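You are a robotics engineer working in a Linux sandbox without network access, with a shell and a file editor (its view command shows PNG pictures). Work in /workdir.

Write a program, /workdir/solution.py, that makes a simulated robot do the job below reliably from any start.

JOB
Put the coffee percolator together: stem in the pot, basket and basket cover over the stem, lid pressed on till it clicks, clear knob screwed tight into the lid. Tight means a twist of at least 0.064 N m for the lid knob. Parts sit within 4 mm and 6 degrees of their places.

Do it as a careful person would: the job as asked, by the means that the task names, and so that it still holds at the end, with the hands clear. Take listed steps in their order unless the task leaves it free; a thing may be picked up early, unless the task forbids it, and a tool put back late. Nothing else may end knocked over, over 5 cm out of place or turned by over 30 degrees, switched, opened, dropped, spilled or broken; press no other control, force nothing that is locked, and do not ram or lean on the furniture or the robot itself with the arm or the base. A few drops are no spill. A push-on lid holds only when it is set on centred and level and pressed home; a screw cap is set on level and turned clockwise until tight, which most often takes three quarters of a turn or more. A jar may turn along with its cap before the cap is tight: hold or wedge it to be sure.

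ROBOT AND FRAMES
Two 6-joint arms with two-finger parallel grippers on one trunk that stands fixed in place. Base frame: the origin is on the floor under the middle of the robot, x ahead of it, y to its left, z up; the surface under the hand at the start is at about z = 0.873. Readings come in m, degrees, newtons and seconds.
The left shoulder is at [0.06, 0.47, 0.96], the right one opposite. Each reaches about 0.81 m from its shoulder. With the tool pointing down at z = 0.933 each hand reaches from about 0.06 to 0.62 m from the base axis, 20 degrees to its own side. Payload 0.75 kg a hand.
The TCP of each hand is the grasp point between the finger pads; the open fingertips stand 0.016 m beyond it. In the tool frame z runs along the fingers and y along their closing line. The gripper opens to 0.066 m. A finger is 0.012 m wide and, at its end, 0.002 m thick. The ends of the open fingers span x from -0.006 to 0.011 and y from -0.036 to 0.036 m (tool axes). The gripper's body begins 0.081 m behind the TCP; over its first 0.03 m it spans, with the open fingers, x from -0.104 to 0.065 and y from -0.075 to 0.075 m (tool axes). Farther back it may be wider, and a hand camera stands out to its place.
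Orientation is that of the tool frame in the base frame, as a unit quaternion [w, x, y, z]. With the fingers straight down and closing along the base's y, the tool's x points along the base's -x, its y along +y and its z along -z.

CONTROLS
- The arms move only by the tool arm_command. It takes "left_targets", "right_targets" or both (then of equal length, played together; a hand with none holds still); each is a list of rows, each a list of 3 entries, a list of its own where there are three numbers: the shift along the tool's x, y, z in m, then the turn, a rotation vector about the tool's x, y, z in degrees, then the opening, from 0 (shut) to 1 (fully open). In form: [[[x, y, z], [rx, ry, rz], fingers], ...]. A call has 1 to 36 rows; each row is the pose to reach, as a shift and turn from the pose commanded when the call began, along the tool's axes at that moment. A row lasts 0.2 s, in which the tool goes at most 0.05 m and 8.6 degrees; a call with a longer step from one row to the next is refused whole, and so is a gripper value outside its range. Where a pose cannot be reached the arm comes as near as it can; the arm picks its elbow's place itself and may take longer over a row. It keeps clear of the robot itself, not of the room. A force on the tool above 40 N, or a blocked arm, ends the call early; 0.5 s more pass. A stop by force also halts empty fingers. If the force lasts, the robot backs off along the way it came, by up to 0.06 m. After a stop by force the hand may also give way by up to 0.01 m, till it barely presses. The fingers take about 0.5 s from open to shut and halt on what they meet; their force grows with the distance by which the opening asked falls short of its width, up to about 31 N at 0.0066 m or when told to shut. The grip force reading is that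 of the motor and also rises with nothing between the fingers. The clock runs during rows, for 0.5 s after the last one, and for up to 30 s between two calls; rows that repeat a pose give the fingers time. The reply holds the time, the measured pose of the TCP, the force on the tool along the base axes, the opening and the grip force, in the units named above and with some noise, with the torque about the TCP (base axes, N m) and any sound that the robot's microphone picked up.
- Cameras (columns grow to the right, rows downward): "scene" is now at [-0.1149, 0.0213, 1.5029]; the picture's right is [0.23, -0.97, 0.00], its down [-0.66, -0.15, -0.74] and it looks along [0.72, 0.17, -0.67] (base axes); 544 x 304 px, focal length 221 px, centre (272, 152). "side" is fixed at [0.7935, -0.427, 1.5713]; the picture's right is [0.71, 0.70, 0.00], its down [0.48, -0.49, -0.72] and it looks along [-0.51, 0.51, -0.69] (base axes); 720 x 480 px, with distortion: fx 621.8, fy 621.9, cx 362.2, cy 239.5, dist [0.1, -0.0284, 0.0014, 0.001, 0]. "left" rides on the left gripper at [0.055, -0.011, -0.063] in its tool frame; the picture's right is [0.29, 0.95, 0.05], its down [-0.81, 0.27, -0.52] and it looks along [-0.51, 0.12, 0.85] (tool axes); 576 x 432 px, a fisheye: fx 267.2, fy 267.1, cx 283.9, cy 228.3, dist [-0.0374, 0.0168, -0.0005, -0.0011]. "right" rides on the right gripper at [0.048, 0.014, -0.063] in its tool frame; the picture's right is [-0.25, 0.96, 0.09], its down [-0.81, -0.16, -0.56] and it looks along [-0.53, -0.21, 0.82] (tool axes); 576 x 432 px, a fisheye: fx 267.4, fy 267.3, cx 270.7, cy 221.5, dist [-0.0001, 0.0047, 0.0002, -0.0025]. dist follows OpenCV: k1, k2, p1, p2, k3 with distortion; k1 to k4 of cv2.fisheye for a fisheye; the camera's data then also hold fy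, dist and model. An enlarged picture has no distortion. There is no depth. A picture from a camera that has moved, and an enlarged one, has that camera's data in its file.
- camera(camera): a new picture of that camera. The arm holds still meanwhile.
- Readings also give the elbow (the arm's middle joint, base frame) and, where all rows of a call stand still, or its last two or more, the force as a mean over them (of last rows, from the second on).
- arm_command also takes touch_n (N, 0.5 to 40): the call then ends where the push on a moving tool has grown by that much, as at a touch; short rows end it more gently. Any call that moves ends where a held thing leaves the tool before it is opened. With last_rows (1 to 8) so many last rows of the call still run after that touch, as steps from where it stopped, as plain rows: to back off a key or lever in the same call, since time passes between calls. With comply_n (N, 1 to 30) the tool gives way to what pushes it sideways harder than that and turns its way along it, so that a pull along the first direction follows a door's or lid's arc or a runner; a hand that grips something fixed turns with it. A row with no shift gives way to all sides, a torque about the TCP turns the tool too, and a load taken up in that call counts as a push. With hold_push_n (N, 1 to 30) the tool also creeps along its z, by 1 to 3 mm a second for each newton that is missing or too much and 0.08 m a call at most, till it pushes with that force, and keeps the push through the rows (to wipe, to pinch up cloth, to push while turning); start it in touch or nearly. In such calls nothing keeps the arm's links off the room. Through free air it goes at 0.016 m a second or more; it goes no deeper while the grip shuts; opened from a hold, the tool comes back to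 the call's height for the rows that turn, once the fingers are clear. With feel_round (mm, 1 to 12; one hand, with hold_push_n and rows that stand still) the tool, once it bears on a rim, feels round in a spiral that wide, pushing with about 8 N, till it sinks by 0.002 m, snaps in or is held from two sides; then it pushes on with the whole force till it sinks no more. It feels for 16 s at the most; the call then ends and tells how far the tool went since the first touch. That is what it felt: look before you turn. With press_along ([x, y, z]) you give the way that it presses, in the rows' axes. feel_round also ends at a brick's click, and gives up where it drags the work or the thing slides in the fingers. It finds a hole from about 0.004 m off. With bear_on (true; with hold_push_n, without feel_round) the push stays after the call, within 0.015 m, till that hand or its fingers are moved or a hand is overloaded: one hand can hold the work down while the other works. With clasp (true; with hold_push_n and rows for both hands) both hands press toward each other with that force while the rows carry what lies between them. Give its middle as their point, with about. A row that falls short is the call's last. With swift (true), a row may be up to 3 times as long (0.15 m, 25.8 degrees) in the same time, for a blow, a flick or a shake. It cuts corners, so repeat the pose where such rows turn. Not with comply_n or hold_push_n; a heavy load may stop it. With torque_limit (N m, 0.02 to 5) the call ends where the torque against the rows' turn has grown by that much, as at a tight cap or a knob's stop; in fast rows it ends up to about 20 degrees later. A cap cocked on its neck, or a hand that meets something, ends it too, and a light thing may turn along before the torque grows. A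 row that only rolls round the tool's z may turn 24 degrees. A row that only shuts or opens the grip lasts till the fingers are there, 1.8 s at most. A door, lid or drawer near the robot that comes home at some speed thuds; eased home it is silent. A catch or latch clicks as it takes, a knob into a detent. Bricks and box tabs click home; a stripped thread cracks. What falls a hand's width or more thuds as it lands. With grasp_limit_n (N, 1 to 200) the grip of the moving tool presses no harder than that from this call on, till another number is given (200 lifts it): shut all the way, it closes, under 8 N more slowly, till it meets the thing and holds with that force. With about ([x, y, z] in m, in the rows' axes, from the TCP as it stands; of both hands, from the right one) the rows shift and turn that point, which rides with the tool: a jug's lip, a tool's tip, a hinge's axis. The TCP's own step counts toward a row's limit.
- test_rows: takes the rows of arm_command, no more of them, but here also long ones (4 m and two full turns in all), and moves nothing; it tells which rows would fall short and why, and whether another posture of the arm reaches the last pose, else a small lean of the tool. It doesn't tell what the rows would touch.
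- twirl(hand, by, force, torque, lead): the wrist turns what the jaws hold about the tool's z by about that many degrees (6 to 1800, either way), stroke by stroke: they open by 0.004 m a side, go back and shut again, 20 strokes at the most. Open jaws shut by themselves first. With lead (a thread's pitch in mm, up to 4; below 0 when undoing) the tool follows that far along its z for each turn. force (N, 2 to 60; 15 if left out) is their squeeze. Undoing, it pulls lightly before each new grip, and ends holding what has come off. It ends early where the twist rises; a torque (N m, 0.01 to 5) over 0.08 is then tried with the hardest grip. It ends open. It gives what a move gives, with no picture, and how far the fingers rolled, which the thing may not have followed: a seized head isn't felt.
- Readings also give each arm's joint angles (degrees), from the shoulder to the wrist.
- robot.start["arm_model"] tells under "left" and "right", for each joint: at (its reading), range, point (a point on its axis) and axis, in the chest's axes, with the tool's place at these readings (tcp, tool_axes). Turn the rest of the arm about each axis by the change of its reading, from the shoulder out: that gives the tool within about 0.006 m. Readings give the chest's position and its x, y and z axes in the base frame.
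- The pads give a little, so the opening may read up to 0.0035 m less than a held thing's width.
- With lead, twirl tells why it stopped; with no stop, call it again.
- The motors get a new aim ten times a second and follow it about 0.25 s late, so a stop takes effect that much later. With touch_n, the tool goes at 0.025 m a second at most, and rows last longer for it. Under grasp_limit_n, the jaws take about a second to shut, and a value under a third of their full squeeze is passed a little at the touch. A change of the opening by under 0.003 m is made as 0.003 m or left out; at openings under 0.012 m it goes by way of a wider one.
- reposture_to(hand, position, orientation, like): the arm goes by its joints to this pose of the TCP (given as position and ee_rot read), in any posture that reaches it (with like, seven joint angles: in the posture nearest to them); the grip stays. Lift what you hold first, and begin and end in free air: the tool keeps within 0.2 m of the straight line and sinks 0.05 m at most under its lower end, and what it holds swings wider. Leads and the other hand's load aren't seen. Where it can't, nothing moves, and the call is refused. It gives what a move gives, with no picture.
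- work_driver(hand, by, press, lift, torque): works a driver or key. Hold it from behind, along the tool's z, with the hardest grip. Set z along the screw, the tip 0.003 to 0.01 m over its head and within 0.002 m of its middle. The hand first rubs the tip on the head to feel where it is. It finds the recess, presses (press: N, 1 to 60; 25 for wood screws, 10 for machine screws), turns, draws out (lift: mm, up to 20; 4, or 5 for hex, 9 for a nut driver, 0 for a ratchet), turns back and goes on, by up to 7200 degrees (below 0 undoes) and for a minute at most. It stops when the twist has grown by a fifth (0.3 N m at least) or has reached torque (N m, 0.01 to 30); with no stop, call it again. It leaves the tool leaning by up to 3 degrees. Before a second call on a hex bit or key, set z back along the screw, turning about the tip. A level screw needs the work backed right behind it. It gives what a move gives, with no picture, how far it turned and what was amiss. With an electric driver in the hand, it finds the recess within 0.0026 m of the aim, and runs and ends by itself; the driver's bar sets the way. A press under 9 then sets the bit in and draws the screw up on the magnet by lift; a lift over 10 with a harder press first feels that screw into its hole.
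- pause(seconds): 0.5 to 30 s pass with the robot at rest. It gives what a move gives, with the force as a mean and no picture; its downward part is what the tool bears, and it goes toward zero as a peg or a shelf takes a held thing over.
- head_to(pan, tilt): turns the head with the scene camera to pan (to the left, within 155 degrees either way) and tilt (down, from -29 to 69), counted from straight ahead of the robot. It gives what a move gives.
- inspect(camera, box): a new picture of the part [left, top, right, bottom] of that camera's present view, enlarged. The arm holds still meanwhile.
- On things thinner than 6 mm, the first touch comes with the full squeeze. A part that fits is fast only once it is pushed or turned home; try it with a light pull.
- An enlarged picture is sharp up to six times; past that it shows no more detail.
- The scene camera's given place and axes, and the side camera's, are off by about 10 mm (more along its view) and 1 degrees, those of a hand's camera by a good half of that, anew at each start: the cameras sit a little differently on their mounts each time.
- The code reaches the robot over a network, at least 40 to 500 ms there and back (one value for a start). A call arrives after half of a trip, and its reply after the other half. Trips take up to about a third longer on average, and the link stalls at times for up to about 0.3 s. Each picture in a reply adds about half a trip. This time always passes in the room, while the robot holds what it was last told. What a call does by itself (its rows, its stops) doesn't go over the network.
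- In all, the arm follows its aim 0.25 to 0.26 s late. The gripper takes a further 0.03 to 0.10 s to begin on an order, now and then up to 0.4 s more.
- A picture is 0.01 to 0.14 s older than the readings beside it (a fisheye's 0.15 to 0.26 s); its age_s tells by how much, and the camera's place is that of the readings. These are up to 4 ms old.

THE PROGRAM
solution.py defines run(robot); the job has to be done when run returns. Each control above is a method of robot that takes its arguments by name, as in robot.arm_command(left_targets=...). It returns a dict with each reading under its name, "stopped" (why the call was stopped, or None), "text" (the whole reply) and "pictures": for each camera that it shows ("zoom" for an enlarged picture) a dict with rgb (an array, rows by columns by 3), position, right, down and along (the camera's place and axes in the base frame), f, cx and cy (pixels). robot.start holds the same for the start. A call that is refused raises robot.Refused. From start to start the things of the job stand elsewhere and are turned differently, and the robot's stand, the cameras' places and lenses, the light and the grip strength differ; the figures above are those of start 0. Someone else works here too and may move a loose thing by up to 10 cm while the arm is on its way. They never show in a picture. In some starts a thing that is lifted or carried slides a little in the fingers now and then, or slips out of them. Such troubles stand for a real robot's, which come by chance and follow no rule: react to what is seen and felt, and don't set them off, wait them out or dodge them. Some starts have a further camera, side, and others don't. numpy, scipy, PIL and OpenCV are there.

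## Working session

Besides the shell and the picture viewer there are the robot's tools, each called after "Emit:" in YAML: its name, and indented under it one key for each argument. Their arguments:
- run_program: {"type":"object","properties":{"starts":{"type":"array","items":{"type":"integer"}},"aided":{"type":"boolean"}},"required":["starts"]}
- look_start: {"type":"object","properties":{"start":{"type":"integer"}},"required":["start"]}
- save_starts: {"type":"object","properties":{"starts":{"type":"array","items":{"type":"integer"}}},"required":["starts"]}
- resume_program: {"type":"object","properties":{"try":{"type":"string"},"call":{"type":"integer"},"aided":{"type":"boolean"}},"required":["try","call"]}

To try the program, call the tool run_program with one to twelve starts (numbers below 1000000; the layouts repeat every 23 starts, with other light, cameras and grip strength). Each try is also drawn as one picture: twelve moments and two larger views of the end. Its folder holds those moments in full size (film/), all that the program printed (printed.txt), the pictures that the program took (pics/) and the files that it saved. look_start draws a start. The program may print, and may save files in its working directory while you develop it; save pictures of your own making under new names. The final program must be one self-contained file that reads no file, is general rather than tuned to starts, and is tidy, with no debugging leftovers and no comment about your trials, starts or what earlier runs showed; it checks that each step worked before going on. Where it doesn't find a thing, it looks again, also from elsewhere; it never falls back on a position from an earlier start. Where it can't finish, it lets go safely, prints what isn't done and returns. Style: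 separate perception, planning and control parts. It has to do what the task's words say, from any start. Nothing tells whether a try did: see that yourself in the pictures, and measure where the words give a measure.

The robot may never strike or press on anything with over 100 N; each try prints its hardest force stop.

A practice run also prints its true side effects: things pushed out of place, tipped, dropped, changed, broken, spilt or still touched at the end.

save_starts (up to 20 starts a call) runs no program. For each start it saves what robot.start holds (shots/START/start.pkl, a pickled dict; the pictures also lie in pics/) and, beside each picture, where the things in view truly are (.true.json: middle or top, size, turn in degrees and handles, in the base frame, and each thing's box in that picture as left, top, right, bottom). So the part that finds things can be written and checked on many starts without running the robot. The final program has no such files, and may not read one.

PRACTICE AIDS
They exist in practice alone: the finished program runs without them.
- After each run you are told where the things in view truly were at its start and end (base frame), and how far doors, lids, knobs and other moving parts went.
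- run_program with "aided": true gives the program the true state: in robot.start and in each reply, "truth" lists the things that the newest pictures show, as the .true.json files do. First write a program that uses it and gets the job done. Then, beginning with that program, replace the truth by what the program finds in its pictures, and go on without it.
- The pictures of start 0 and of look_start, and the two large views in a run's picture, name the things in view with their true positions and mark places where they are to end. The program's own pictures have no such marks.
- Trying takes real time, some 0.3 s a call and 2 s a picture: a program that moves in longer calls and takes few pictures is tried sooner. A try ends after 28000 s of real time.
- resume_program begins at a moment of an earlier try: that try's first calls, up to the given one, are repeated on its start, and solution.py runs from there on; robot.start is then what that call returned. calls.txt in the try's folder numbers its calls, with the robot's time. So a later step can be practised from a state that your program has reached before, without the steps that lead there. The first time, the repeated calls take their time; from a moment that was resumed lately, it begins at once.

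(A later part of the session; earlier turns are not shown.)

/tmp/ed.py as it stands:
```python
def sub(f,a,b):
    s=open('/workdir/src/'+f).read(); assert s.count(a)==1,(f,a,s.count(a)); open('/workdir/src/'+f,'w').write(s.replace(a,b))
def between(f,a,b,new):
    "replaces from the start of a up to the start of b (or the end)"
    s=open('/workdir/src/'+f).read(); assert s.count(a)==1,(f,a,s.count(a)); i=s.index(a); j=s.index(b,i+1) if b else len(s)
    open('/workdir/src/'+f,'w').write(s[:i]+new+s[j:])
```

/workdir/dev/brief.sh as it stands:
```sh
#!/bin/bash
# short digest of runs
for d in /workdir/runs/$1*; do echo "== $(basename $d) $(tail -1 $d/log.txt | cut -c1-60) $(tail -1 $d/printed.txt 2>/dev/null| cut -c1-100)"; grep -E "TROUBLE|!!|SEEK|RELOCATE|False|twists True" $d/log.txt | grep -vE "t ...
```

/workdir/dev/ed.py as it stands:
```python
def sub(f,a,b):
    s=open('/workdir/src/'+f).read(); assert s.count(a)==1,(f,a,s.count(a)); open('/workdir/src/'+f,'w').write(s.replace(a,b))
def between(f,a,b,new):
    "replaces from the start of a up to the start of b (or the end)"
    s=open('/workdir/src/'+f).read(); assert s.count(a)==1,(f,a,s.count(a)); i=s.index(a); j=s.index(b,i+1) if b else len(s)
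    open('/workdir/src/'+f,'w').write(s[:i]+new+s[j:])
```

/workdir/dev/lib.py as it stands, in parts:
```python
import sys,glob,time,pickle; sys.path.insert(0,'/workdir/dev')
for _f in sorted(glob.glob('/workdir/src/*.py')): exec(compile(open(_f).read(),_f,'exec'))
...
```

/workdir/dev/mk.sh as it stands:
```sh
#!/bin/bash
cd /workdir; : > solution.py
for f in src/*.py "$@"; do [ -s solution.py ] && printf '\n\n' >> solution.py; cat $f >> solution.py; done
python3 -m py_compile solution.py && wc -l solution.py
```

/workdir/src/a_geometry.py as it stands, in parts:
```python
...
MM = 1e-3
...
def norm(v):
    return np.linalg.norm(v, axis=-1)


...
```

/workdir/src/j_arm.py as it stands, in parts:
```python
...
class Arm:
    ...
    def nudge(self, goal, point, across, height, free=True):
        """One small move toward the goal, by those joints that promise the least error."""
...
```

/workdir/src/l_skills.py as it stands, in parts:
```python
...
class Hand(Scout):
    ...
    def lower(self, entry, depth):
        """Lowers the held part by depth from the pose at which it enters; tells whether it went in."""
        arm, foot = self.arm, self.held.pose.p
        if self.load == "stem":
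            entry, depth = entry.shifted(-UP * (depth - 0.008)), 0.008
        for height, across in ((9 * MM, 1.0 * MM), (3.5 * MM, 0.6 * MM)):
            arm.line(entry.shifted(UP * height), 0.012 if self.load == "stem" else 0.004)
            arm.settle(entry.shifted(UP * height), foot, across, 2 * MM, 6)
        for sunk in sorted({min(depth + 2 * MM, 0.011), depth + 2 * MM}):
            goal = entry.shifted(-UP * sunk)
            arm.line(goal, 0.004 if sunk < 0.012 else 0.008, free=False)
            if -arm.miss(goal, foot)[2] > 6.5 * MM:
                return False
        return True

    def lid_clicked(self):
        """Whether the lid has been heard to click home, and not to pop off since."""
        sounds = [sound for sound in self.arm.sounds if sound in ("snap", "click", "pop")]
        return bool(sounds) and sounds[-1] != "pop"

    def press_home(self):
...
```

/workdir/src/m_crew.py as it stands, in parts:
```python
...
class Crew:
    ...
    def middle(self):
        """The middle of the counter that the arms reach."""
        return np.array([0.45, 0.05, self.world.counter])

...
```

```bash
cd /workdir; cat > /tmp/e2.py <<'EOF'
import sys; sys.path.insert(0,'/workdir/dev')
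from ed import *
sub('l_skills.py','''                return False
        return True

    def lid_clicked''','''                return False
        for _ in range(2):
            miss = arm.miss(goal, foot)
            if -miss[2] > 3.5 * MM and norm(miss[:2]) > 0.7 * MM:
                arm.nudge(goal, foot, 0.6 * MM, 2 * MM, free=False)
        return True

    def lid_clicked''')
sub('l_skills.py','''        """Lowers the held part by depth from the pose at which it enters; tells whether it went in."""''','''        """Lowers the held part by depth from the pose at which it enters; tells whether it went in.

        A part that hangs on a chamfer is eased toward the middle.
        """''')
EOF
python3 /tmp/e2.py; grep -n "def trace" -A12 dev/dbg.py | cut -c1-220
```

```text
42:def trace(cls,*names):
43-    for n in names:
44-        def make(f,n=n):
45-            def g(s,*a,**k):
46-                log(n.upper(),getattr(getattr(s,'arm',None),'side',''),*[x if isinstance(x,(str,int,float)) else x/MM for x in a if isinstance(x,(str,int,float,np.ndarray))])
47-                try: return f(s,*a,**k)
48-                except Trouble as e:
49-                    if not getattr(e,'seen',0): e.seen=1; log('TROUBLE',e)
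50-                    raise
51-            return g
52-        if hasattr(cls,n): setattr(cls,n,make(getattr(cls,n)))
53-def dump(job,tag):
54-    w=job.world; pickle.dump(dict(start={k:v for k,v in job.robot.start.items() if k!='pictures'},state=w.calibration.state[:32],cov=w.calibration.covariance,poses={k:(p.p,p.R) for k,p in w.poses.items()},fitted=w.fit
```

```bash
cd /workdir; sed -i 's/for x in a if isinstance(x,(str,int,float,np.ndarray))\])/for x in a if isinstance(x,(str,int,np.ndarray)) and np.ndim(x)<2])/' dev/dbg.py; for f in runs/02[5-9]*/log.txt runs/03[0127]*/log.txt; do awk '/SET_IN/{n=$NF} /TROUBLE/{sub(/.*TROUBLE /,""); if($0!=p) print substr(FILENAME,6,12), "after:" n, $0; p=$0}' $f; done | grep -E "pot is not|slipped" | cut -c1-90; dev/mk.sh dev/dbg.py dev/t_full.py
```

```text
027_start2/l after:cover the pot is not where it was expected
029_start105 after:stem the pot is not where it was expected
029_start93/ after: the pot is not where it was expected
030_start42/ after: the pot is not where it was expected
030_start45/ after: the pot is not where it was expected
030_start97/ after: the pot is not where it was expected
032_start116 after: the pot is not where it was expected
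032_start119 after:stem the pot is not where it was expected
032_start119 after:stem the pot is not where it was expected
032_start120 after: the pot is not where it was expected
037_start129 after: the pot is not where it was expected
037_start134 after: the pot is not where it was expected
037_start135 after: the basket has slipped
2539 solution.py
```

Emit:
run_program:
  starts: [131,139,140,141,142,143,144,145,146,147,148,149]

```text
start 131: the program ran to its end; ended at 394 s after 223 calls; force stops 0; side effects: none; picture: runs/046_start131/film.png
truly, at the start (base frame, m): percolator pot middle [0.54, 0.197, 0.928], turned -9.0 degrees; percolator stem middle [0.361, 0.329, 0.932], turned -126.0 degrees; percolator basket middle [0.457, 0.056, 0.884], turned -43.0 degrees; basket cover middle [0.363, 0.191, 0.871], turned 138.0 degrees; percolator lid middle [0.492, 0.316, 0.878], turned 109.0 degrees; lid knob middle [0.585, 0.029, 0.876], turned -131.0 degrees; dial middle [0.618, 0.382, 0.909], turned to 0.0 degrees (shut 0.0, open 355.0); kitchen timer middle [0.618, 0.382, 0.879], turned -76.0 degrees; pepper shaker middle [0.708, 0.422, 0.905], turned -77.0 degrees; dish brush middle [0.657, 0.468, 0.881], turned 13.0 degrees; turner middle [0.433, 0.209, 0.71], turned -79.0 degrees; wooden spoon middle [0.334, 0.196, 0.708], turned -75.0 degrees
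truly, at the end (base frame, m): percolator pot middle [0.419, 0.179, 0.928], turned -31.0 degrees; percolator stem middle [0.41, 0.185, 0.936], turned -28.0 degrees; percolator basket middle [0.41, 0.184, 0.95], turned -55.0 degrees; basket cover middle [0.41, 0.185, 0.978], turned 126.0 degrees; percolator lid middle [0.408, 0.185, 1.004], turned 67.0 degrees; lid knob middle [0.408, 0.185, 1.027], turned 99.0 degrees; dial middle [0.618, 0.382, 0.909], turned to 0.0 degrees (shut 0.0, open 355.0); kitchen timer middle [0.618, 0.382, 0.879], turned -76.0 degrees
truly, parts that move: dial turns from 0 (shut) to 355 (open) degrees: 0 at the start, 0 to 0 on the way, 0 at the end; utensil drawer slides from 0 (shut) to 360 (open) mm: 66.1 at the start, 66.1 to 66.1 on the way, 66.1 at the end

start 139: the program ran to its end; ended at 613 s after 280 calls; force stops 0; side effects: none; picture: runs/046_start139/film.png
truly, at the start (base frame, m): percolator pot middle [0.497, 0.04, 0.939], turned -78.0 degrees; percolator stem middle [0.366, 0.245, 0.943], turned 49.0 degrees; percolator basket middle [0.499, 0.213, 0.892], turned -107.0 degrees; basket cover middle [0.381, 0.106, 0.879], turned -98.0 degrees; percolator lid middle [0.474, -0.181, 0.886], turned 72.0 degrees; lid knob middle [0.341, -0.021, 0.884], turned 35.0 degrees; dial middle [0.644, 0.181, 0.917], turned to 0.0 degrees (shut 0.0, open 355.0); kitchen timer middle [0.644, 0.181, 0.886], turned -112.0 degrees; tea bag middle [0.596, -0.203, 0.872]; utensil drawer middle [0.472, -0.019, 0.739], slid to 0.0 (shut 0.0, open 0.36); tea bag middle [0.587, -0.267, 0.872]
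truly, at the end (base frame, m): percolator pot middle [0.377, 0.158, 0.939], turned -102.0 degrees; percolator stem middle [0.379, 0.171, 0.947], turned 49.0 degrees; percolator basket middle [0.378, 0.17, 0.962], turned -108.0 degrees; basket cover middle [0.378, 0.171, 0.99], turned -149.0 degrees; percolator lid middle [0.38, 0.171, 1.018], turned 76.0 degrees; lid knob middle [0.38, 0.171, 1.042], turned -143.0 degrees; tea bag middle [0.587, -0.267, 0.872]; enamel mug middle [0.61, -0.515, 0.906], turned -135.0 degrees; enamel mug middle [0.645, -0.355, 0.906], turned 107.0 degrees
truly, parts that move: dial turns from 0 (shut) to 355 (open) degrees: 0 at the start, 0 to 0 on the way, 0 at the end; utensil drawer slides from 0 (shut) to 360 (open) mm: 0 at the start, 0 to 0 on the way, 0 at the end

start 140: the program ran to its end; ended at 660 s after 314 calls; force stops 0; side effects: none; picture: runs/046_start140/film.png
truly, at the start (base frame, m): percolator pot middle [0.553, 0.04, 0.932], turned -3.0 degrees; percolator stem middle [0.405, -0.035, 0.936], turned 153.0 degrees; percolator basket middle [0.446, -0.172, 0.885], turned -169.0 degrees; basket cover middle [0.54, 0.166, 0.872], turned 134.0 degrees; percolator lid middle [0.389, 0.167, 0.879], turned -94.0 degrees; lid knob middle [0.435, 0.05, 0.876], turned 48.0 degrees; tea bag middle [0.579, -0.207, 0.865]; tea strainer middle [0.353, -0.186, 0.726], turned -88.0 degrees; wooden spoon middle [0.366, 0.115, 0.709], turned -96.0 degrees; tea bag middle [0.567, -0.271, 0.865]; utensil drawer middle [0.437, -0.014, 0.732], slid to 0.0278 (shut 0.0, open 0.36); dial middle [0.667, 0.174, 0.909], turned to 0.0 degrees (shut 0.0, open 355.0)
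truly, at the end (base frame, m): percolator pot middle [0.449, 0.22, 0.932], turned -27.0 degrees; percolator stem middle [0.437, 0.226, 0.94], turned 161.0 degrees; percolator basket middle [0.437, 0.226, 0.955], turned 148.0 degrees; basket cover middle [0.437, 0.226, 0.983], turned 156.0 degrees; percolator lid middle [0.437, 0.226, 1.01], turned -98.0 degrees; lid knob middle [0.437, 0.226, 1.035], turned -90.0 degrees; enamel mug middle [0.562, -0.356, 0.899], turned 128.0 degrees; tea bag middle [0.567, -0.271, 0.865]; enamel mug middle [0.598, -0.531, 0.899], turned -156.0 degrees
truly, parts that move: utensil drawer slides from 0 (shut) to 360 (open) mm: 27.8 at the start, 27.8 to 27.8 on the way, 27.8 at the end; dial turns from 0 (shut) to 355 (open) degrees: 0 at the start, 0 to 0 on the way, 0 at the end

start 141: the program ran to its end; ended at 558 s after 286 calls; force stops 0; side effects: none; picture: runs/046_start141/film.png
truly, at the start (base frame, m): percolator pot middle [0.577, -0.025, 0.932], turned -55.0 degrees; percolator stem middle [0.398, 0.201, 0.936], turned -91.0 degrees; percolator basket middle [0.434, -0.217, 0.886], turned 180.0 degrees; basket cover middle [0.416, 0.069, 0.873], turned 126.0 degrees; percolator lid middle [0.52, 0.132, 0.88], turned -54.0 degrees; lid knob middle [0.408, -0.025, 0.878], turned 103.0 degrees; wooden spoon middle [0.353, 0.057, 0.71], turned -94.0 degrees; utensil drawer middle [0.429, -0.069, 0.734], slid to 0.0525 (shut 0.0, open 0.36); tea strainer middle [0.352, -0.245, 0.725], turned -86.0 degrees
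truly, at the end (base frame, m): percolator pot middle [0.405, 0.153, 0.932], turned -79.0 degrees; percolator stem middle [0.404, 0.167, 0.94], turned -92.0 degrees; percolator basket middle [0.404, 0.167, 0.955], turned -51.0 degrees; basket cover middle [0.404, 0.167, 0.983], turned 117.0 degrees; percolator lid middle [0.403, 0.166, 1.01], turned -43.0 degrees; lid knob middle [0.403, 0.166, 1.035], turned -7.0 degrees; enamel mug middle [0.576, -0.415, 0.903], turned 127.0 degrees; tea bag middle [0.593, -0.325, 0.866]
truly, parts that move: utensil drawer slides from 0 (shut) to 360 (open) mm: 52.5 at the start, 52.5 to 52.5 on the way, 52.5 at the end; dial turns from 0 (shut) to 355 (open) degrees: 0 at the start, 0 to 0 on the way, 0 at the end

start 142: the program ran to its end; ended at 442 s after 245 calls; force stops 0; side effects: none; picture: runs/046_start142/film.png
truly, at the start (base frame, m): percolator pot middle [0.513, 0.063, 0.941], turned -94.0 degrees; percolator stem middle [0.324, 0.269, 0.945], turned 164.0 degrees; percolator basket middle [0.456, 0.29, 0.896], turned -93.0 degrees; basket cover middle [0.37, 0.173, 0.884], turned -68.0 degrees; percolator lid middle [0.382, -0.037, 0.89], turned 97.0 degrees; lid knob middle [0.307, 0.115, 0.888], turned -174.0 degrees; dial middle [0.609, 0.268, 0.922], turned to 0.0 degrees (shut 0.0, open 355.0); tea bag middle [0.582, -0.113, 0.877]; kitchen timer middle [0.609, 0.268, 0.891], turned -82.0 degrees; tea bag middle [0.582, -0.178, 0.877]; enamel mug middle [0.571, -0.268, 0.912], turned 158.0 degrees; utensil drawer middle [0.434, 0.053, 0.744], slid to 0.0 (shut 0.0, open 0.36)
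truly, at the end (base frame, m): percolator pot middle [0.417, 0.2, 0.941], turned -113.0 degrees; percolator stem middle [0.42, 0.212, 0.949], turned 18.0 degrees; percolator basket middle [0.42, 0.212, 0.963], turned -90.0 degrees; basket cover middle [0.42, 0.212, 0.991], turned 13.0 degrees; percolator lid middle [0.421, 0.212, 1.017], turned 97.0 degrees; lid knob middle [0.421, 0.212, 1.041], turned -74.0 degrees; enamel mug middle [0.571, -0.268, 0.912], turned 158.0 degrees; dial middle [0.609, 0.268, 0.922], turned to 0.0 degrees (shut 0.0, open 355.0); kitchen timer middle [0.609, 0.268, 0.891], turned -82.0 degrees; enamel mug middle [0.638, -0.42, 0.912], turned -127.0 degrees
truly, parts that move: dial turns from 0 (shut) to 355 (open) degrees: 0 at the start, 0 to 0 on the way, 0 at the end; utensil drawer slides from 0 (shut) to 360 (open) mm: 0 at the start, 0 to 0 on the way, 0 at the end

start 143: the program ran to its end; ended at 694 s after 343 calls; force stops 0; side effects: none; picture: runs/046_start143/film.png
truly, at the start (base frame, m): percolator pot middle [0.528, 0.037, 0.933], turned -106.0 degrees; percolator stem middle [0.436, 0.288, 0.937], turned -75.0 degrees; percolator basket middle [0.52, 0.209, 0.889], turned -7.0 degrees; basket cover middle [0.413, 0.187, 0.877], turned -100.0 degrees; percolator lid middle [0.46, -0.127, 0.883], turned -49.0 degrees; lid knob middle [0.69, 0.124, 0.881], turned 13.0 degrees; wooden spoon middle [0.369, 0.157, 0.714], turned -95.0 degrees; tea strainer middle [0.364, -0.144, 0.731], turned -87.0 degrees; utensil drawer middle [0.444, 0.03, 0.738], slid to 0.0545 (shut 0.0, open 0.36); tea bag middle [0.616, -0.164, 0.871]; dial middle [0.692, 0.234, 0.915], turned to 0.0 degrees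 (shut 0.0, open 355.0); tea bag middle [0.606, -0.228, 0.871]
truly, at the end (base frame, m): percolator pot middle [0.427, 0.273, 0.933], turned -168.0 degrees; percolator stem middle [0.438, 0.276, 0.94], turned -135.0 degrees; percolator basket middle [0.438, 0.276, 0.954], turned -88.0 degrees; basket cover middle [0.438, 0.276, 0.981], turned -176.0 degrees; percolator lid middle [0.439, 0.276, 1.007], turned -58.0 degrees; lid knob middle [0.439, 0.276, 1.03], turned 146.0 degrees; enamel mug middle [0.573, -0.333, 0.905], turned 177.0 degrees; enamel mug middle [0.604, -0.519, 0.905], turned -95.0 degrees
truly, parts that move: utensil drawer slides from 0 (shut) to 360 (open) mm: 54.5 at the start, 54.5 to 54.5 on the way, 54.5 at the end; dial turns from 0 (shut) to 355 (open) degrees: 0 at the start, 0 to 0 on the way, 0 at the end

start 144: the program ran to its end; ended at 483 s after 234 calls; force stops 0; side effects: none; picture: runs/046_start144/film.png
truly, at the start (base frame, m): percolator pot middle [0.498, 0.128, 0.941], turned -147.0 degrees; percolator stem middle [0.336, 0.286, 0.945], turned 45.0 degrees; percolator basket middle [0.38, -0.108, 0.895], turned -155.0 degrees; basket cover middle [0.343, 0.113, 0.882], turned -111.0 degrees; percolator lid middle [0.454, 0.288, 0.889], turned 155.0 degrees; lid knob middle [0.416, 0.018, 0.887], turned 58.0 degrees; dial middle [0.562, 0.286, 0.92], turned to 0.0 degrees (shut 0.0, open 355.0); kitchen timer middle [0.562, 0.286, 0.89], turned -48.0 degrees; tea bag middle [0.58, -0.092, 0.876]; tea bag middle [0.583, -0.157, 0.876]; utensil drawer middle [0.423, 0.065, 0.743], slid to 0.0 (shut 0.0, open 0.36); enamel mug middle [0.605, -0.253, 0.91], turned 151.0 degrees
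truly, at the end (base frame, m): percolator pot middle [0.359, 0.165, 0.941], turned -167.0 degrees; percolator stem middle [0.372, 0.166, 0.949], turned 3.0 degrees; percolator basket middle [0.372, 0.166, 0.964], turned -156.0 degrees; basket cover middle [0.372, 0.166, 0.992], turned -87.0 degrees; percolator lid middle [0.372, 0.168, 1.018], turned 112.0 degrees; lid knob middle [0.372, 0.168, 1.043], turned -62.0 degrees; dial middle [0.562, 0.286, 0.92], turned to 0.0 degrees (shut 0.0, open 355.0); kitchen timer middle [0.562, 0.286, 0.89], turned -48.0 degrees; enamel mug middle [0.605, -0.253, 0.91], turned 151.0 degrees; dish brush middle [0.61, 0.396, 0.891], turned 6.0 degrees
truly, parts that move: dial turns from 0 (shut) to 355 (open) degrees: 0 at the start, 0 to 0 on the way, 0 at the end; utensil drawer slides from 0 (shut) to 360 (open) mm: 0 at the start, 0 to 0 on the way, 0 at the end

start 145: the program ran to its end; ended at 649 s after 309 calls; force stops 0; side effects: none; picture: runs/046_start145/film.png
truly, at the start (base frame, m): percolator pot middle [0.594, 0.05, 0.936], turned 95.0 degrees; percolator stem middle [0.38, 0.285, 0.94], turned 175.0 degrees; percolator basket middle [0.515, 0.287, 0.89], turned 92.0 degrees; basket cover middle [0.412, 0.024, 0.877], turned -62.0 degrees; percolator lid middle [0.433, -0.188, 0.884], turned -14.0 degrees; lid knob middle [0.464, 0.205, 0.881], turned 10.0 degrees; tea strainer middle [0.343, -0.152, 0.73], turned -84.0 degrees; wooden spoon middle [0.335, 0.15, 0.714], turned -92.0 degrees; tea bag middle [0.594, -0.16, 0.87]; dial middle [0.671, 0.24, 0.915], turned to 0.0 degrees (shut 0.0, open 355.0); tea bag middle [0.586, -0.225, 0.87]; utensil drawer middle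 [0.415, 0.026, 0.737], slid to 0.0528 (shut 0.0, open 0.36); kitchen timer middle [0.671, 0.24, 0.884], turned -69.0 degrees
truly, at the end (base frame, m): percolator pot middle [0.411, 0.184, 0.936], turned 59.0 degrees; percolator stem middle [0.404, 0.171, 0.944], turned -129.0 degrees; percolator basket middle [0.404, 0.171, 0.959], turned 79.0 degrees; basket cover middle [0.404, 0.171, 0.987], turned -105.0 degrees; percolator lid middle [0.405, 0.173, 1.014], turned -10.0 degrees; lid knob middle [0.405, 0.173, 1.039], turned 71.0 degrees; enamel mug middle [0.619, -0.517, 0.906], turned -133.0 degrees; tea bag middle [0.586, -0.225, 0.87]
truly, parts that move: dial turns from 0 (shut) to 355 (open) degrees: 0 at the start, 0 to 0 on the way, 0 at the end; utensil drawer slides from 0 (shut) to 360 (open) mm: 52.8 at the start, 52.8 to 52.8 on the way, 52.8 at the end

start 146: the program ran to its end; ended at 589 s after 311 calls; force stops 0; side effects: none; picture: runs/046_start146/film.png
truly, at the start (base frame, m): percolator pot middle [0.508, 0.014, 0.931], turned -56.0 degrees; percolator stem middle [0.353, 0.227, 0.935], turned 62.0 degrees; percolator basket middle [0.351, -0.061, 0.888], turned -163.0 degrees; basket cover middle [0.358, 0.095, 0.876], turned -69.0 degrees; percolator lid middle [0.449, 0.192, 0.882], turned 175.0 degrees; lid knob middle [0.38, -0.173, 0.88], turned -49.0 degrees; dial middle [0.604, 0.182, 0.914], turned to 0.0 degrees (shut 0.0, open 355.0); kitchen timer middle [0.604, 0.182, 0.884], turned -79.0 degrees; utensil drawer middle [0.467, -0.046, 0.737], slid to 0.0 (shut 0.0, open 0.36); tea bag middle [0.613, -0.214, 0.87]
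truly, at the end (base frame, m): percolator pot middle [0.354, 0.087, 0.931], turned -98.0 degrees; percolator stem middle [0.356, 0.101, 0.939], turned 28.0 degrees; percolator basket middle [0.356, 0.101, 0.953], turned -165.0 degrees; basket cover middle [0.356, 0.101, 0.979], turned -146.0 degrees; percolator lid middle [0.356, 0.1, 1.005], turned -153.0 degrees; lid knob middle [0.356, 0.1, 1.028], turned 24.0 degrees
truly, parts that move: dial turns from 0 (shut) to 355 (open) degrees: 0 at the start, 0 to 0 on the way, 0 at the end; utensil drawer slides from 0 (shut) to 360 (open) mm: 0 at the start, 0 to 0 on the way, 0 at the end; spray bottle trigger turns from 0 (shut) to 20 (open) degrees: -0 at the start, -0 to -0 on the way, -0 at the end

start 147: the program ran to its end; ended at 571 s after 271 calls; force stops 0; side effects: none; picture: runs/046_start147/film.png
truly, at the start (base frame, m): percolator pot middle [0.517, 0.013, 0.929], turned 13.0 degrees; percolator stem middle [0.408, 0.26, 0.932], turned -48.0 degrees; percolator basket middle [0.371, -0.096, 0.885], turned -57.0 degrees; basket cover middle [0.346, 0.087, 0.873], turned -112.0 degrees; percolator lid middle [0.479, 0.167, 0.88], turned 75.0 degrees; lid knob middle [0.369, -0.006, 0.878], turned -88.0 degrees; dial middle [0.61, 0.226, 0.912], turned to 0.0 degrees (shut 0.0, open 355.0); kitchen timer middle [0.61, 0.226, 0.881], turned -65.0 degrees; tea bag middle [0.607, -0.127, 0.867]; utensil drawer middle [0.452, 0.031, 0.734], slid to 0.0 (shut 0.0, open 0.36); tea bag middle [0.61, -0.192, 0.867]
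truly, at the end (base frame, m): percolator pot middle [0.397, 0.156, 0.929], turned -6.0 degrees; percolator stem middle [0.384, 0.158, 0.936], turned -106.0 degrees; percolator basket middle [0.384, 0.158, 0.95], turned -77.0 degrees; basket cover middle [0.384, 0.158, 0.976], turned -161.0 degrees; percolator lid middle [0.385, 0.157, 1.002], turned 77.0 degrees; lid knob middle [0.385, 0.157, 1.025], turned 123.0 degrees; dial middle [0.61, 0.226, 0.912], turned to 0.0 degrees (shut 0.0, open 355.0)
truly, parts that move: dial turns from 0 (shut) to 355 (open) degrees: 0 at the start, 0 to 0 on the way, 0 at the end; utensil drawer slides from 0 (shut) to 360 (open) mm: 0 at the start, 0 to 0 on the way, 0 at the end

start 148: the program ran to its end; ended at 660 s after 299 calls; force stops 0; side effects: none; picture: runs/046_start148/film.png
truly, at the start (base frame, m): percolator pot middle [0.52, 0.052, 0.931], turned -31.0 degrees; percolator stem middle [0.325, 0.275, 0.935], turned 1.0 degrees; percolator basket middle [0.44, 0.271, 0.884], turned -62.0 degrees; basket cover middle [0.374, 0.006, 0.871], turned -66.0 degrees; percolator lid middle [0.474, -0.186, 0.878], turned 52.0 degrees; lid knob middle [0.403, 0.348, 0.876], turned 129.0 degrees; dial middle [0.585, 0.278, 0.909], turned to 0.0 degrees (shut 0.0, open 355.0); kitchen timer middle [0.585, 0.278, 0.879], turned -78.0 degrees; tea bag middle [0.606, -0.093, 0.865]; tea bag middle [0.613, -0.158, 0.865]; utensil drawer middle [0.444, 0.058, 0.732], slid to 0.0 (shut 0.0, open 0.36)
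truly, at the end (base frame, m): percolator pot middle [0.415, 0.172, 0.931], turned -58.0 degrees; percolator stem middle [0.409, 0.182, 0.939], turned -46.0 degrees; percolator basket middle [0.409, 0.182, 0.954], turned -107.0 degrees; basket cover middle [0.409, 0.182, 0.983], turned -112.0 degrees; percolator lid middle [0.408, 0.184, 1.01], turned 63.0 degrees; lid knob middle [0.408, 0.184, 1.035], turned -179.0 degrees; dial middle [0.585, 0.278, 0.909], turned to 0.0 degrees (shut 0.0, open 355.0); kitchen timer middle [0.585, 0.278, 0.879], turned -78.0 degrees
truly, parts that move: dial turns from 0 (shut) to 355 (open) degrees: 0 at the start, 0 to 0 on the way, 0 at the end; utensil drawer slides from 0 (shut) to 360 (open) mm: 0 at the start, 0 to 0 on the way, 0 at the end; spray bottle trigger turns from 0 (shut) to 20 (open) degrees: -0 at the start, -0 to -0 on the way, -0 at the end

start 149: the program ran to its end; ended at 442 s after 234 calls; force stops 0; side effects: none; picture: runs/046_start149/film.png
truly, at the start (base frame, m): percolator pot middle [0.487, 0.106, 0.929], turned 25.0 degrees; percolator stem middle [0.344, 0.253, 0.932], turned 73.0 degrees; percolator basket middle [0.46, 0.27, 0.885], turned 105.0 degrees; basket cover middle [0.319, 0.072, 0.873], turned -177.0 degrees; percolator lid middle [0.409, -0.07, 0.879], turned -120.0 degrees; lid knob middle [0.401, 0.204, 0.877], turned -81.0 degrees; dial middle [0.571, 0.314, 0.911], turned to 0.0 degrees (shut 0.0, open 355.0); kitchen timer middle [0.571, 0.314, 0.881], turned -59.0 degrees; tea bag middle [0.6, -0.079, 0.867]; tea bag middle [0.605, -0.144, 0.867]; utensil drawer middle [0.439, 0.074, 0.734], slid to 0.0 (shut 0.0, open 0.36); pepper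 shaker middle [0.647, 0.334, 0.907], turned -93.0 degrees; salt shaker middle [0.67, 0.269, 0.909], turned -70.0 degrees
truly, at the end (base frame, m): percolator pot middle [0.344, 0.09, 0.929], turned -4.0 degrees; percolator stem middle [0.333, 0.09, 0.936], turned 22.0 degrees; percolator basket middle [0.333, 0.09, 0.95], turned 38.0 degrees; basket cover middle [0.333, 0.09, 0.977], turned 175.0 degrees; percolator lid middle [0.332, 0.092, 1.002], turned -148.0 degrees; lid knob middle [0.332, 0.092, 1.025], turned 19.0 degrees; dial middle [0.571, 0.314, 0.911], turned to 0.0 degrees (shut 0.0, open 355.0); kitchen timer middle [0.571, 0.314, 0.881], turned -59.0 degrees; enamel mug middle [0.592, -0.288, 0.903], turned -146.0 degrees; pepper shaker middle [0.647, 0.334, 0.907], turned -93.0 degrees; dish brush middle [0.619, 0.409, 0.884], turned 7.0 degrees
truly, parts that move: dial turns from 0 (shut) to 355 (open) degrees: 0 at the start, 0 to 0 on the way, 0 at the end; utensil drawer slides from 0 (shut) to 360 (open) mm: 0 at the start, 0 to 0 on the way, 0 at the end
```

```bash
cd /workdir; dev/brief.sh 046 16; mkdir -p snap; cp -r src snap/src_046; for d in runs/046* runs/037*; do grep -h "find stem scene" $d/log.txt | head -1 | awk '{printf "%s ", $10}'; done; echo; grep -h "examine knob" runs/046*/log.txt runs/037*/log.txt | awk '{printf "%s ", $7==""?"None":$7}'
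```

```text
== 046_start131 [223 394s] END 
[39 86s] TROUBLE the stem is not where it was expected
[41 90s] SEEK  stem False
[220 386s]   twists True 24 [12, 10, 8, 7, 9, 10, 8, 7, 5, 6, 10, 9, 9, 11, 19, 25]
== 046_start139 [280 612s] END 
[277 603s]   twists True 28 [13, 6, 11, 6, 10, 9, 8, 9, 7, 11, 11, 10, 8, 16, 26, 32]
== 046_start140 [314 660s] END 
[311 652s]   twists True 26 [13, 13, 13, 6, 12, 9, 12, 10, 14, 11, 9, 8, 10, 16, 27, 33]
== 046_start141 [286 558s] END 
[283 549s]   twists True 24 [9, 11, 4, 7, 11, 9, 7, 8, 11, 9, 9, 16, 5, 17, 27, 24]
== 046_start142 [245 442s] END 
[241 429s]   twists True 32 [8, 9, 6, 11, 9, 9, 10, 10, 9, 8, 12, 8, 10, 9, 20, 28]
== 046_start143 [343 694s] END 
[37 72s]   face False
[61 162s] TROUBLE the pot is not where it was expected
[63 166s] SEEK  pot False
[63 166s] SEEK_IN_POT  pot
[239 515s] TROUBLE the fingers do not get round the knob
[339 682s]   twists True 32 [13, 11, 11, 15, 12, 11, 11, 11, 8, 12, 6, 18, 20, 19, 21, 24]
== 046_start144 [234 483s] END 
[231 474s]   twists True 24 [6, 6, 6, 6, 6, 10, 12, 7, 8, 8, 10, 9, 9, 14, 19, 27]
== 046_start145 [309 649s] END 
[306 640s]   twists True 33 [6, 6, 9, 8, 10, 10, 9, 12, 5, 12, 8, 10, 10, 14, 24, 24]
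== 046_start146 [311 589s] END 
[308 580s]   twists True 34 [10, 10, 12, 7, 12, 8, 8, 9, 10, 12, 10, 11, 12, 11, 31, 30]
== 046_start147 [271 571s] END 
[75 179s]   lower False miss [-1.7  3.4 -4.6] depth 126.3 q [45.  21.4 81.2 -3.3 33.7 11.2]
[172 381s] TROUBLE the lid is not where it was expected
[174 385s] SEEK  lid False
[268 562s]   twists True 26 [6, 8, 7, 12, 14, 10, 7, 7, 13, 8, 12, 7, 9, 11, 23, 21]
== 046_start148 [299 660s] END 
[200 450s] TROUBLE the knob is not where it was expected
[202 455s] SEEK  knob False
[296 651s]   twists True 33 [10, 7, 10, 11, 4, 9, 6, 9, 10, 8, 9, 12, 5, 17, 31, 29]
== 046_start149 [234 441s] END 
[230 429s]   twists True 31 [6, 10, 8, 8, 10, 10, 9, 9, 12, 8, 12, 9, 12, 14, 28, 22]
1.18 1.30 1.40 1.20 1.23 1.21 1.18 1.23 1.18 1.19 1.26 1.24 1.27 1.41 1.20 1.29 1.17 1.22 1.17 1.24 1.21 1.30 1.25 1.29 
0.63 0.74 0.75 0.65 0.81 None 0.76 0.73 0.70 0.68 0.74 0.73 0.60 0.77 0.80 0.69 0.67 0.72 0.65 0.74 0.65 0.73 0.70 0.79 0.68 0.77 0.55 None None 0.70 0.81 0.74 0.67 
```

```bash
cd /workdir; sed -n '/^\[3[5-9] /,/^\[45 /p' runs/046_start143/log.txt | head -14 | cut -c1-170; echo; sed -n '/^\[22[5-9] /,/^\[26[0-9] /p' runs/046_start143/log.txt | cut -c1-170 | head -30; echo; sed -n '/^\[6[0-9] /,/^\[9[0-9] /p' runs/046_start147/log.txt | cut -c1-170 | head -30
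```

```text
[37 72s]   v13 find knob scene rests 1 None
[37 72s] FACE left [732.4 -50.6 881.4] knob
[37 72s]   face False
[37 72s] CALIBRATE right 4
[39 78s]   fingers 0.92
[41 80s]   fingers 0.91
[41 80s] FACE right [ 461.8 -124.   882.8] lid
[43 87s]   v14 lid sc 0.88 sh 1.00 lk 1.51 r49 d [-1.  -3.3 -0.3] tilt [-0.1 -0.4]
[44 87s]   v15 pot sc 0.30 sh 0.48 lk 0.37 r21 d [ -2.7   5.6 -21.7] tilt [-0.3 -0.5]
[44 87s] FACE right [533.1  52.9 931.9] pot
[47 98s]   v16 pot sc 0.08 sh 0.85 lk 0.10 r18 d [-23.2 -20.4  16.5] tilt [-2.9  0.4]
[47 98s] FACE right [413.5 190.7 876. ] cover
[50 111s]   v17 cover sc 0.70 sh 1.00 lk 1.36 r15 d [-2.6  1.6 -5.1] tilt [ 0.1 -0.7]
[50 111s] FACE right [ 460.6 -124.9  883. ] lid

[226 482s] !! snap None
[227 484s] LET_GO left
[229 488s] RELOCATE  knob [443.8 277.4 867.3]
[229 488s] TAKE left knob
[232 505s]   v60 knob sc 0.78 sh 1.00 lk 0.04 r15 d [-0.2  0.4  0.9] tilt [0.  0.1]
[234 508s]   settle [ 1.  -0.3  0.8]
[239 515s]   settle [ 0.9 -1.5  6.4]
[239 515s] TROUBLE the fingers do not get round the knob
[239 515s] RECOVER 
[241 518s] RELOCATE  knob [443.8 277.4 867.3]
[241 518s] TAKE left knob
[243 524s]   v61 knob sc 0.76 sh 1.00 lk 0.07 r15 d [-0.9 -0.2  0.6] tilt [-0.   0.2]
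[244 526s]   settle [-0.2 -0.8 -0. ]
[247 530s]   settle [-0.6  0.4  0.4]
[249 533s]   took gap 28.1 pitch 50 q [ 35.5  58.4  40.8 -38.5  43.5  57.2]
[251 535s]   v62 knob sc 0.78 sh 0.88 lk 0.61 r8 d [-1.  -0.2  0.8] tilt [ 0.1 -0.3]
[251 535s] SET_DOWN left [436.   68.  867.6]
[253 540s]   v63 knob sc 0.73 sh 0.89 lk 0.05 r8 d [-0.  -0.2  0. ] tilt [ 0.2 -0.2]
[254 543s] LET_GO left
[257 547s]   v64 knob sc 0.70 sh 1.00 lk 1.62 r15 d [0.8 0.6 0.2] tilt [-0.6 -0. ]
[257 547s] TAKE left knob
[259 550s]   v65 knob sc 0.75 sh 1.00 lk 1.80 r15 d [-1.1 -0.7 -0.5] tilt [-1.   0.8]
[261 554s]   settle [-1.3  0.6 -2.4]

[60 154s]   took gap 6.2 pitch 40 q [ 43.7  -8.4 121.6 -37.7  41.1  71.1]
[62 156s]   v16 stem sc 0.68 sh 0.40 lk 1.17 r8 d [-0.9  0.2  1. ] tilt [-0.   0.3]
[62 156s] SET_IN left stem
[64 160s]   v17 pot sc 0.85 sh 0.75 lk 1.50 r15 d [ 0.9 -0.1 -0.5] tilt [0.3 0.2]
[64 160s]   aim [  0.    0.  129.6] potz -0.0
[65 160s]   v18 stem sc 0.76 sh 0.39 lk 1.22 r8 d [ 0.9 -0.5 -0.8] tilt [ 0.3 -0.3]
[67 166s]   v19 stem sc 0.75 sh 0.39 lk 1.18 r8 d [-0.7  0.4  1.2] tilt [ 0.1 -0.1]
[71 174s]   settle [-0.1  0.5  0.1]
[74 177s]   settle [-0.1 -0.5  1.1]
[75 179s]   lower False miss [-1.7  3.4 -4.6] depth 126.3 q [45.  21.4 81.2 -3.3 33.7 11.2]
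[77 184s]   v20 stem sc 0.77 sh 0.37 lk 1.19 r8 d [ 0.2  0.3 -1. ] tilt [-0.1 -0.5]
[84 197s]   settle [-0.1 -0.9  0.4]
[85 199s]   settle [0.6 0.  1. ]
[86 201s]   lower True miss [-0.3  1.8 -0.4] depth 126.3 q [45.  21.1 82.2 -3.1 33.2 11.2]
[86 201s] LET_GO left
[88 205s] SEATED left stem
[89 205s]   v21 pot sc 0.90 sh 0.63 lk 1.57 r15 d [ 0.7 -0.8  0.6] tilt [0.3 0.1]
[90 205s]   v22 stem sc 0.80 sh 0.26 lk 0.00 r8 d [-3.5  0.9  1.3] tilt [ 0.6 -0.1]
```

```bash
cd /workdir; cat src/a_geometry.py src/c_vision.py
```

```text
"""Puts the coffee percolator together: stem, basket, basket cover, lid and knob."""
import contextlib
import copy
import itertools
import re

import cv2
import numpy as np
from scipy.spatial import ConvexHull
from scipy.spatial.transform import Rotation

MM = 1e-3
DEG = np.pi / 180
UP = np.array([0.0, 0.0, 1.0])


# ---------------------------------------------------------------------------
# Geometry
# ---------------------------------------------------------------------------

def norm(v):
    return np.linalg.norm(v, axis=-1)


def unit(v):
    v = np.asarray(v, float)
    return v / np.maximum(norm(v), 1e-12)[..., None]


def turn(vector):
    """Rotation matrix of a rotation vector."""
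    return cv2.Rodrigues(np.asarray(vector, float))[0]


def turn_vector(matrix):
    return Rotation.from_matrix(matrix).as_rotvec()


def angle_between(a, b):
    return np.arctan2(norm(np.cross(a, b)), np.dot(a, b))


def swing(a, b):
    """The least rotation that takes direction a to direction b."""
    return turn(unit(np.cross(a, b)) * angle_between(a, b))


def heading(angle):
    return np.array([np.cos(angle), np.sin(angle), 0.0])


def bearing(v):
    return np.arctan2(v[1], v[0])


def leaning(way, tilt):
    """The rotation that tips the vertical by tilt toward the bearing way."""
    return turn([0, 0, way]) @ turn([0, tilt, 0])


def wrap(angle):
    return (angle + np.pi) % (2 * np.pi) - np.pi


class Pose:
    """A rigid transform: position p, axes in the columns of R."""

    def __init__(self, p=(0, 0, 0), R=None):
        self.p = np.array(p, float)
        self.R = np.eye(3) if R is None else np.array(R, float)

    def __matmul__(self, other):
        return Pose(self.p + self.R @ other.p, self.R @ other.R)

    @property
    def axis(self):
        return self.R[:, 2]

    def inverse(self):
        return Pose(-self.R.T @ self.p, self.R.T)

    def to_world(self, points):
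        return np.asarray(points) @ self.R.T + self.p

    def to_local(self, points):
        return (np.asarray(points) - self.p) @ self.R

    def shifted(self, shift):
        return Pose(self.p + shift, self.R)

    def nudged(self, step):
        """Shifted by step[:3] and turned about its own origin by step[3:6]."""
        return Pose(self.p + step[:3], turn(step[3:6]) @ self.R)

    def step_to(self, other):
        return np.r_[other.p - self.p, turn_vector(other.R @ self.R.T)]


def poses_between(start, goal, spacing=0.01):
    """Poses along the straight way to the goal, the goal included."""
    step = start.step_to(goal)
    count = int(np.ceil(max(norm(step[:3]) / spacing, norm(step[3:]) / (6 * DEG), 1)))
    return [start.nudged(step * k / count) for k in range(1, count + 1)]
# ---------------------------------------------------------------------------
# Perception: fitting shapes to the edges in a picture
# ---------------------------------------------------------------------------

def camera_pose(picture):
    axes = np.c_[picture["right"], picture["down"], picture["along"]]
    return Pose(picture["position"], Rotation.from_matrix(axes).as_matrix())


def sample(image, pixels):
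    return cv2.remap(image, pixels.astype(np.float32), None, cv2.INTER_LINEAR,
                     borderMode=cv2.BORDER_REPLICATE)


class View:
    """A picture without distortion, and the pose of its camera."""

    SLANTS = 12

    def __init__(self, picture, pose):
        self.rgb, self.focal, self.pose = picture["rgb"], picture["f"], pose
        self.centre = np.array([picture["cx"], picture["cy"]]) - 0.5
        self.size = np.array(self.rgb.shape[1::-1])
        self.image = cv2.GaussianBlur(self.rgb.astype(np.float32), (0, 0), 0.7)
        self._distances = None

    def project(self, points):
        local = self.pose.to_local(points)
        return local[..., :2] / np.maximum(local[..., 2:], 1e-4) * self.focal + self.centre

    def holds(self, pixels, margin=3):
        return np.all((pixels >= margin) & (pixels <= self.size - 1 - margin), axis=-1)

    def pixels_per_metre(self, point):
        return self.focal / max(self.pose.to_local(point)[2], 0.02)

    def trace(self, points, tangents):
        """Pixels of edge points, and the edges' normals in the picture."""
        pixels = self.project(points)
        along = unit(self.project(points + tangents * 1e-4) - pixels)
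        return pixels, np.c_[-along[:, 1], along[:, 0]]

    def slant_of(self, normals):
        angle = np.arctan2(normals[:, 1], normals[:, 0])
        return np.rint(angle / np.pi * self.SLANTS).astype(int) % self.SLANTS

    def distances(self):
        """For each slant and pixel: how far the nearest edge of that slant is."""
        if self._distances is None:
            soft = cv2.GaussianBlur(self.image, (0, 0), 1.0)
            gx, gy = cv2.Sobel(soft, -1, 1, 0) / 8, cv2.Sobel(soft, -1, 0, 1) / 8
            third = np.full(3, 1 / 3, np.float32)
            a, b = (gx * gx - gy * gy) @ third, (2 * gx * gy) @ third
            angle, strength = 0.5 * np.arctan2(b, a), np.sqrt(np.hypot(a, b))
            grid = np.dstack(np.indices(angle.shape, dtype=np.float32)[::-1])
            across = np.dstack([np.cos(angle), np.sin(angle)])
            beside = {k: sample(strength, grid + k * across) for k in (-3, -1, 1, 3)}
            edge = ((strength >= np.maximum(beside[-1], beside[1]))
                    & (strength - np.minimum(beside[-3], beside[3]) > 0.9))
            rows, columns = np.nonzero(edge)
            maps = np.ones((self.SLANTS,) + edge.shape, np.uint8)
            for k, plain in enumerate(maps):
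                alike = abs(wrap(2 * (angle[edge] - k * np.pi / self.SLANTS))) < 2 * np.pi / self.SLANTS
                plain[rows[alike], columns[alike]] = 0
            self._distances = np.array([cv2.distanceTransform(m, cv2.DIST_L2, 3) for m in maps])
        return self._distances

    def agreement(self, pixels, slants, spread):
        """How well edges of these slants lie at these pixels; mere clutter counts less."""
        inside = self.holds(pixels, 0)
        x, y = np.moveaxis(np.rint(pixels * inside[..., None]).astype(int), -1, 0)
        along, across = [np.exp(-0.5 * (self.distances()[k, y, x].clip(0, 6 * spread) / spread) ** 2)
                         for k in (slants, (slants + self.SLANTS // 2) % self.SLANTS)]
        return along * (1 - 0.4 * across) * inside

    def match(self, pixels, normals, spread):
        """Offset along each normal to the likeliest edge, and its weight from 0 to 1."""
        reach = int(np.ceil(3 * spread)) + 2
        steps = np.arange(-reach, reach + 1.0)
        line = pixels[:, None] + steps[None, :, None] * normals[:, None]
        along = np.c_[normals[:, 1], -normals[:, 0]][:, None]
        strip = sum(sample(self.image, line + k * along) for k in range(-2, 3)) / 5
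        slope = np.sqrt((((strip[:, 2:] - strip[:, :-2]) / 2) ** 2).mean(axis=2))
        a, b, c = slope[:, :-2], slope[:, 1:-1], slope[:, 2:]
        peak = (b > a) & (b >= c)
        offset = steps[2:-2] + peak * 0.5 * (a - c) / np.minimum(a - 2 * b + c, -1e-6)
        weight = peak * b ** 4 / (b ** 4 + 1.6 ** 4) * np.exp(-0.5 * (offset / spread) ** 2)
        best = np.arange(len(pixels)), (weight * b ** 0.3).argmax(axis=1)
        return offset[best], weight[best]

    def open_outline(self, body, screens):
        """The body's edge points that are in the picture and behind none of the screens."""
        points, tangents = body.outline(self.pose.p)
        shown = self.holds(self.project(points))
        for screen in screens:
            shown &= ~screen.hides(points, self.pose.p)
        return points[shown], tangents[shown], shown.mean() if len(shown) else 0.0


class Sighting(Body):
    """A body as fitted in one view.

    score: share of its open outline that lies on edges, long straight ones counting less;
    shown: share of the outline that is open; weight: inverse covariance of a shift and turn of its pose.
    """

    def __init__(self, shape, pose, eye, score=0.0, shown=0.0, weight=None):
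        super().__init__(shape, pose)
        self.eye, self.score, self.shown, self.weight = eye, score, shown, weight

    def merit(self):
        return self.score * min(1.0, 0.7 + self.shown)

    def sure(self):
        return self.score > 0.52 and self.shown > 0.15


def refine(view, body, screens, spread, tilt=3 * DEG, upright=UP):
    """Pulls a body onto the edges that lie within about spread pixels of its outline."""
    pose = body.pose
    for width in np.r_[spread, np.geomspace(max(spread, 1.2), 1.2, 9), 1.2]:
        points, tangents, shown = view.open_outline(Body(body.shape, pose), screens)
        if len(points) < 20:
            return Sighting(body.shape, pose, view.pose)
        pixels, normals = view.trace(points, tangents)
        offset, weight = view.match(pixels, normals, width)
        local = view.pose.to_local(points)
        pull = np.c_[normals, -(normals * local[:, :2]).sum(1) / local[:, 2]] @ view.pose.R.T
        pull *= view.focal / local[:, 2:]
        J = np.c_[pull, np.cross(points - pose.p, pull)]
        stiffness = weight / (2 * width) ** 2
        H = J.T @ (J * stiffness[:, None])
        prior = np.diag([0.01 ** -2] * 3 + [tilt ** -2] * 3)
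        prior[3:, 3:] += np.outer(pose.axis, pose.axis) * 1e4
        righting = np.r_[0, 0, 0, np.cross(pose.axis, upright)] / tilt ** 2
        pose = pose.nudged(np.linalg.solve(H + prior, J.T @ (stiffness * offset) + righting))
    slants = view.slant_of(normals)
    crowding = np.maximum(np.bincount(slants)[slants], 2 * len(slants) / view.SLANTS)
    return Sighting(body.shape, pose, view.pose, np.average(weight, weights=1 / crowding), shown, H)


def best_apart(places, scores, apart, count):
    """Indices of the best scores whose places lie some way apart."""
    scores, chosen = np.array(scores, float), []
    while len(chosen) < count and len(scores) and scores.max() > -np.inf:
        chosen.append(int(scores.argmax()))
        scores[norm(places - places[chosen[-1]]) < apart] = -np.inf
    return chosen


def lattice(*axes):
    return np.stack(np.meshgrid(*axes), axis=-1).reshape(-1, len(axes))


def search_shift(view, body, screens, steps, counts, keep):
    """The body at its best shifts, up to so many steps across and along the line of sight."""
    points, tangents, _ = view.open_outline(body, screens)
    if len(points) < 20:
        return [body]
    stride = len(points) // 150 + 1
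    points, tangents = points[::stride], tangents[::stride]
    slants = view.slant_of(view.trace(points, tangents)[1])
    pivot = body.at(body.shape.pivot)
    weight = np.exp(-abs((points - pivot) @ body.pose.axis) / 0.06)
    grid = lattice(*[np.arange(-count, count + 1) for count in counts])
    axes = swing(view.pose.axis, unit(pivot - view.pose.p)) @ view.pose.R
    shifts = (grid * steps) @ axes.T
    spread = max(1.2, 0.6 * steps[0] * view.pixels_per_metre(pivot))
    scores = view.agreement(view.project(points + shifts[:, None]), slants, spread) @ weight
    return [Body(body.shape, body.pose.shifted(shifts[i])) for i in best_apart(grid, scores, 1.9, keep)]


def search_tilt(view, body, screens, reach):
    """The body at its best tilt about its pivot."""
    points, tangents, _ = view.open_outline(body, screens)
    if len(points) < 20:
        return body
    pivot = body.at(body.shape.pivot)
    side = np.linspace(-reach, reach, 21)
    tilts = lattice(side, side, [0]) @ body.pose.R.T
    moved = points + np.cross(tilts[:, None], points - pivot)
    spread = max(1.5, 0.05 * reach * body.shape.height * view.pixels_per_metre(pivot))
    scores = view.agreement(view.project(moved), view.slant_of(view.trace(points, tangents)[1]), spread)
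    R = turn(tilts[scores.sum(axis=1).argmax()])
    return Body(body.shape, Pose(pivot + R @ (body.pose.p - pivot), R @ body.pose.R))


def locate(view, guess, screens, reach, tilt=3 * DEG, depth=None):
    """The best sighting of a body within reach, and within about twice tilt, of a guess."""
    step = np.clip(reach / 8, 1 * MM, 2.5 * MM)
    stretch = np.clip(0.7 * norm(guess.pose.p - view.pose.p) / guess.shape.radius, 1, 12)
    steps = step * np.array([1, 1, stretch])
    counts = np.ceil([reach, reach, reach if depth is None else depth] / steps)
    sightings = []
    for body in search_shift(view, guess, screens, steps, counts, 4):
        body = search_shift(view, body, screens, steps / 2.5, (3, 3, 3), 1)[0]
        if body.shape.height > 0.1:
            body = search_tilt(view, body, screens, 2 * tilt)
        spread = np.clip(1.2 * MM * view.pixels_per_metre(body.at(body.shape.pivot)), 2, 5)
        sightings.append(refine(view, body, screens, spread, tilt, guess.pose.axis))
    return max(sightings, key=Sighting.merit)
```

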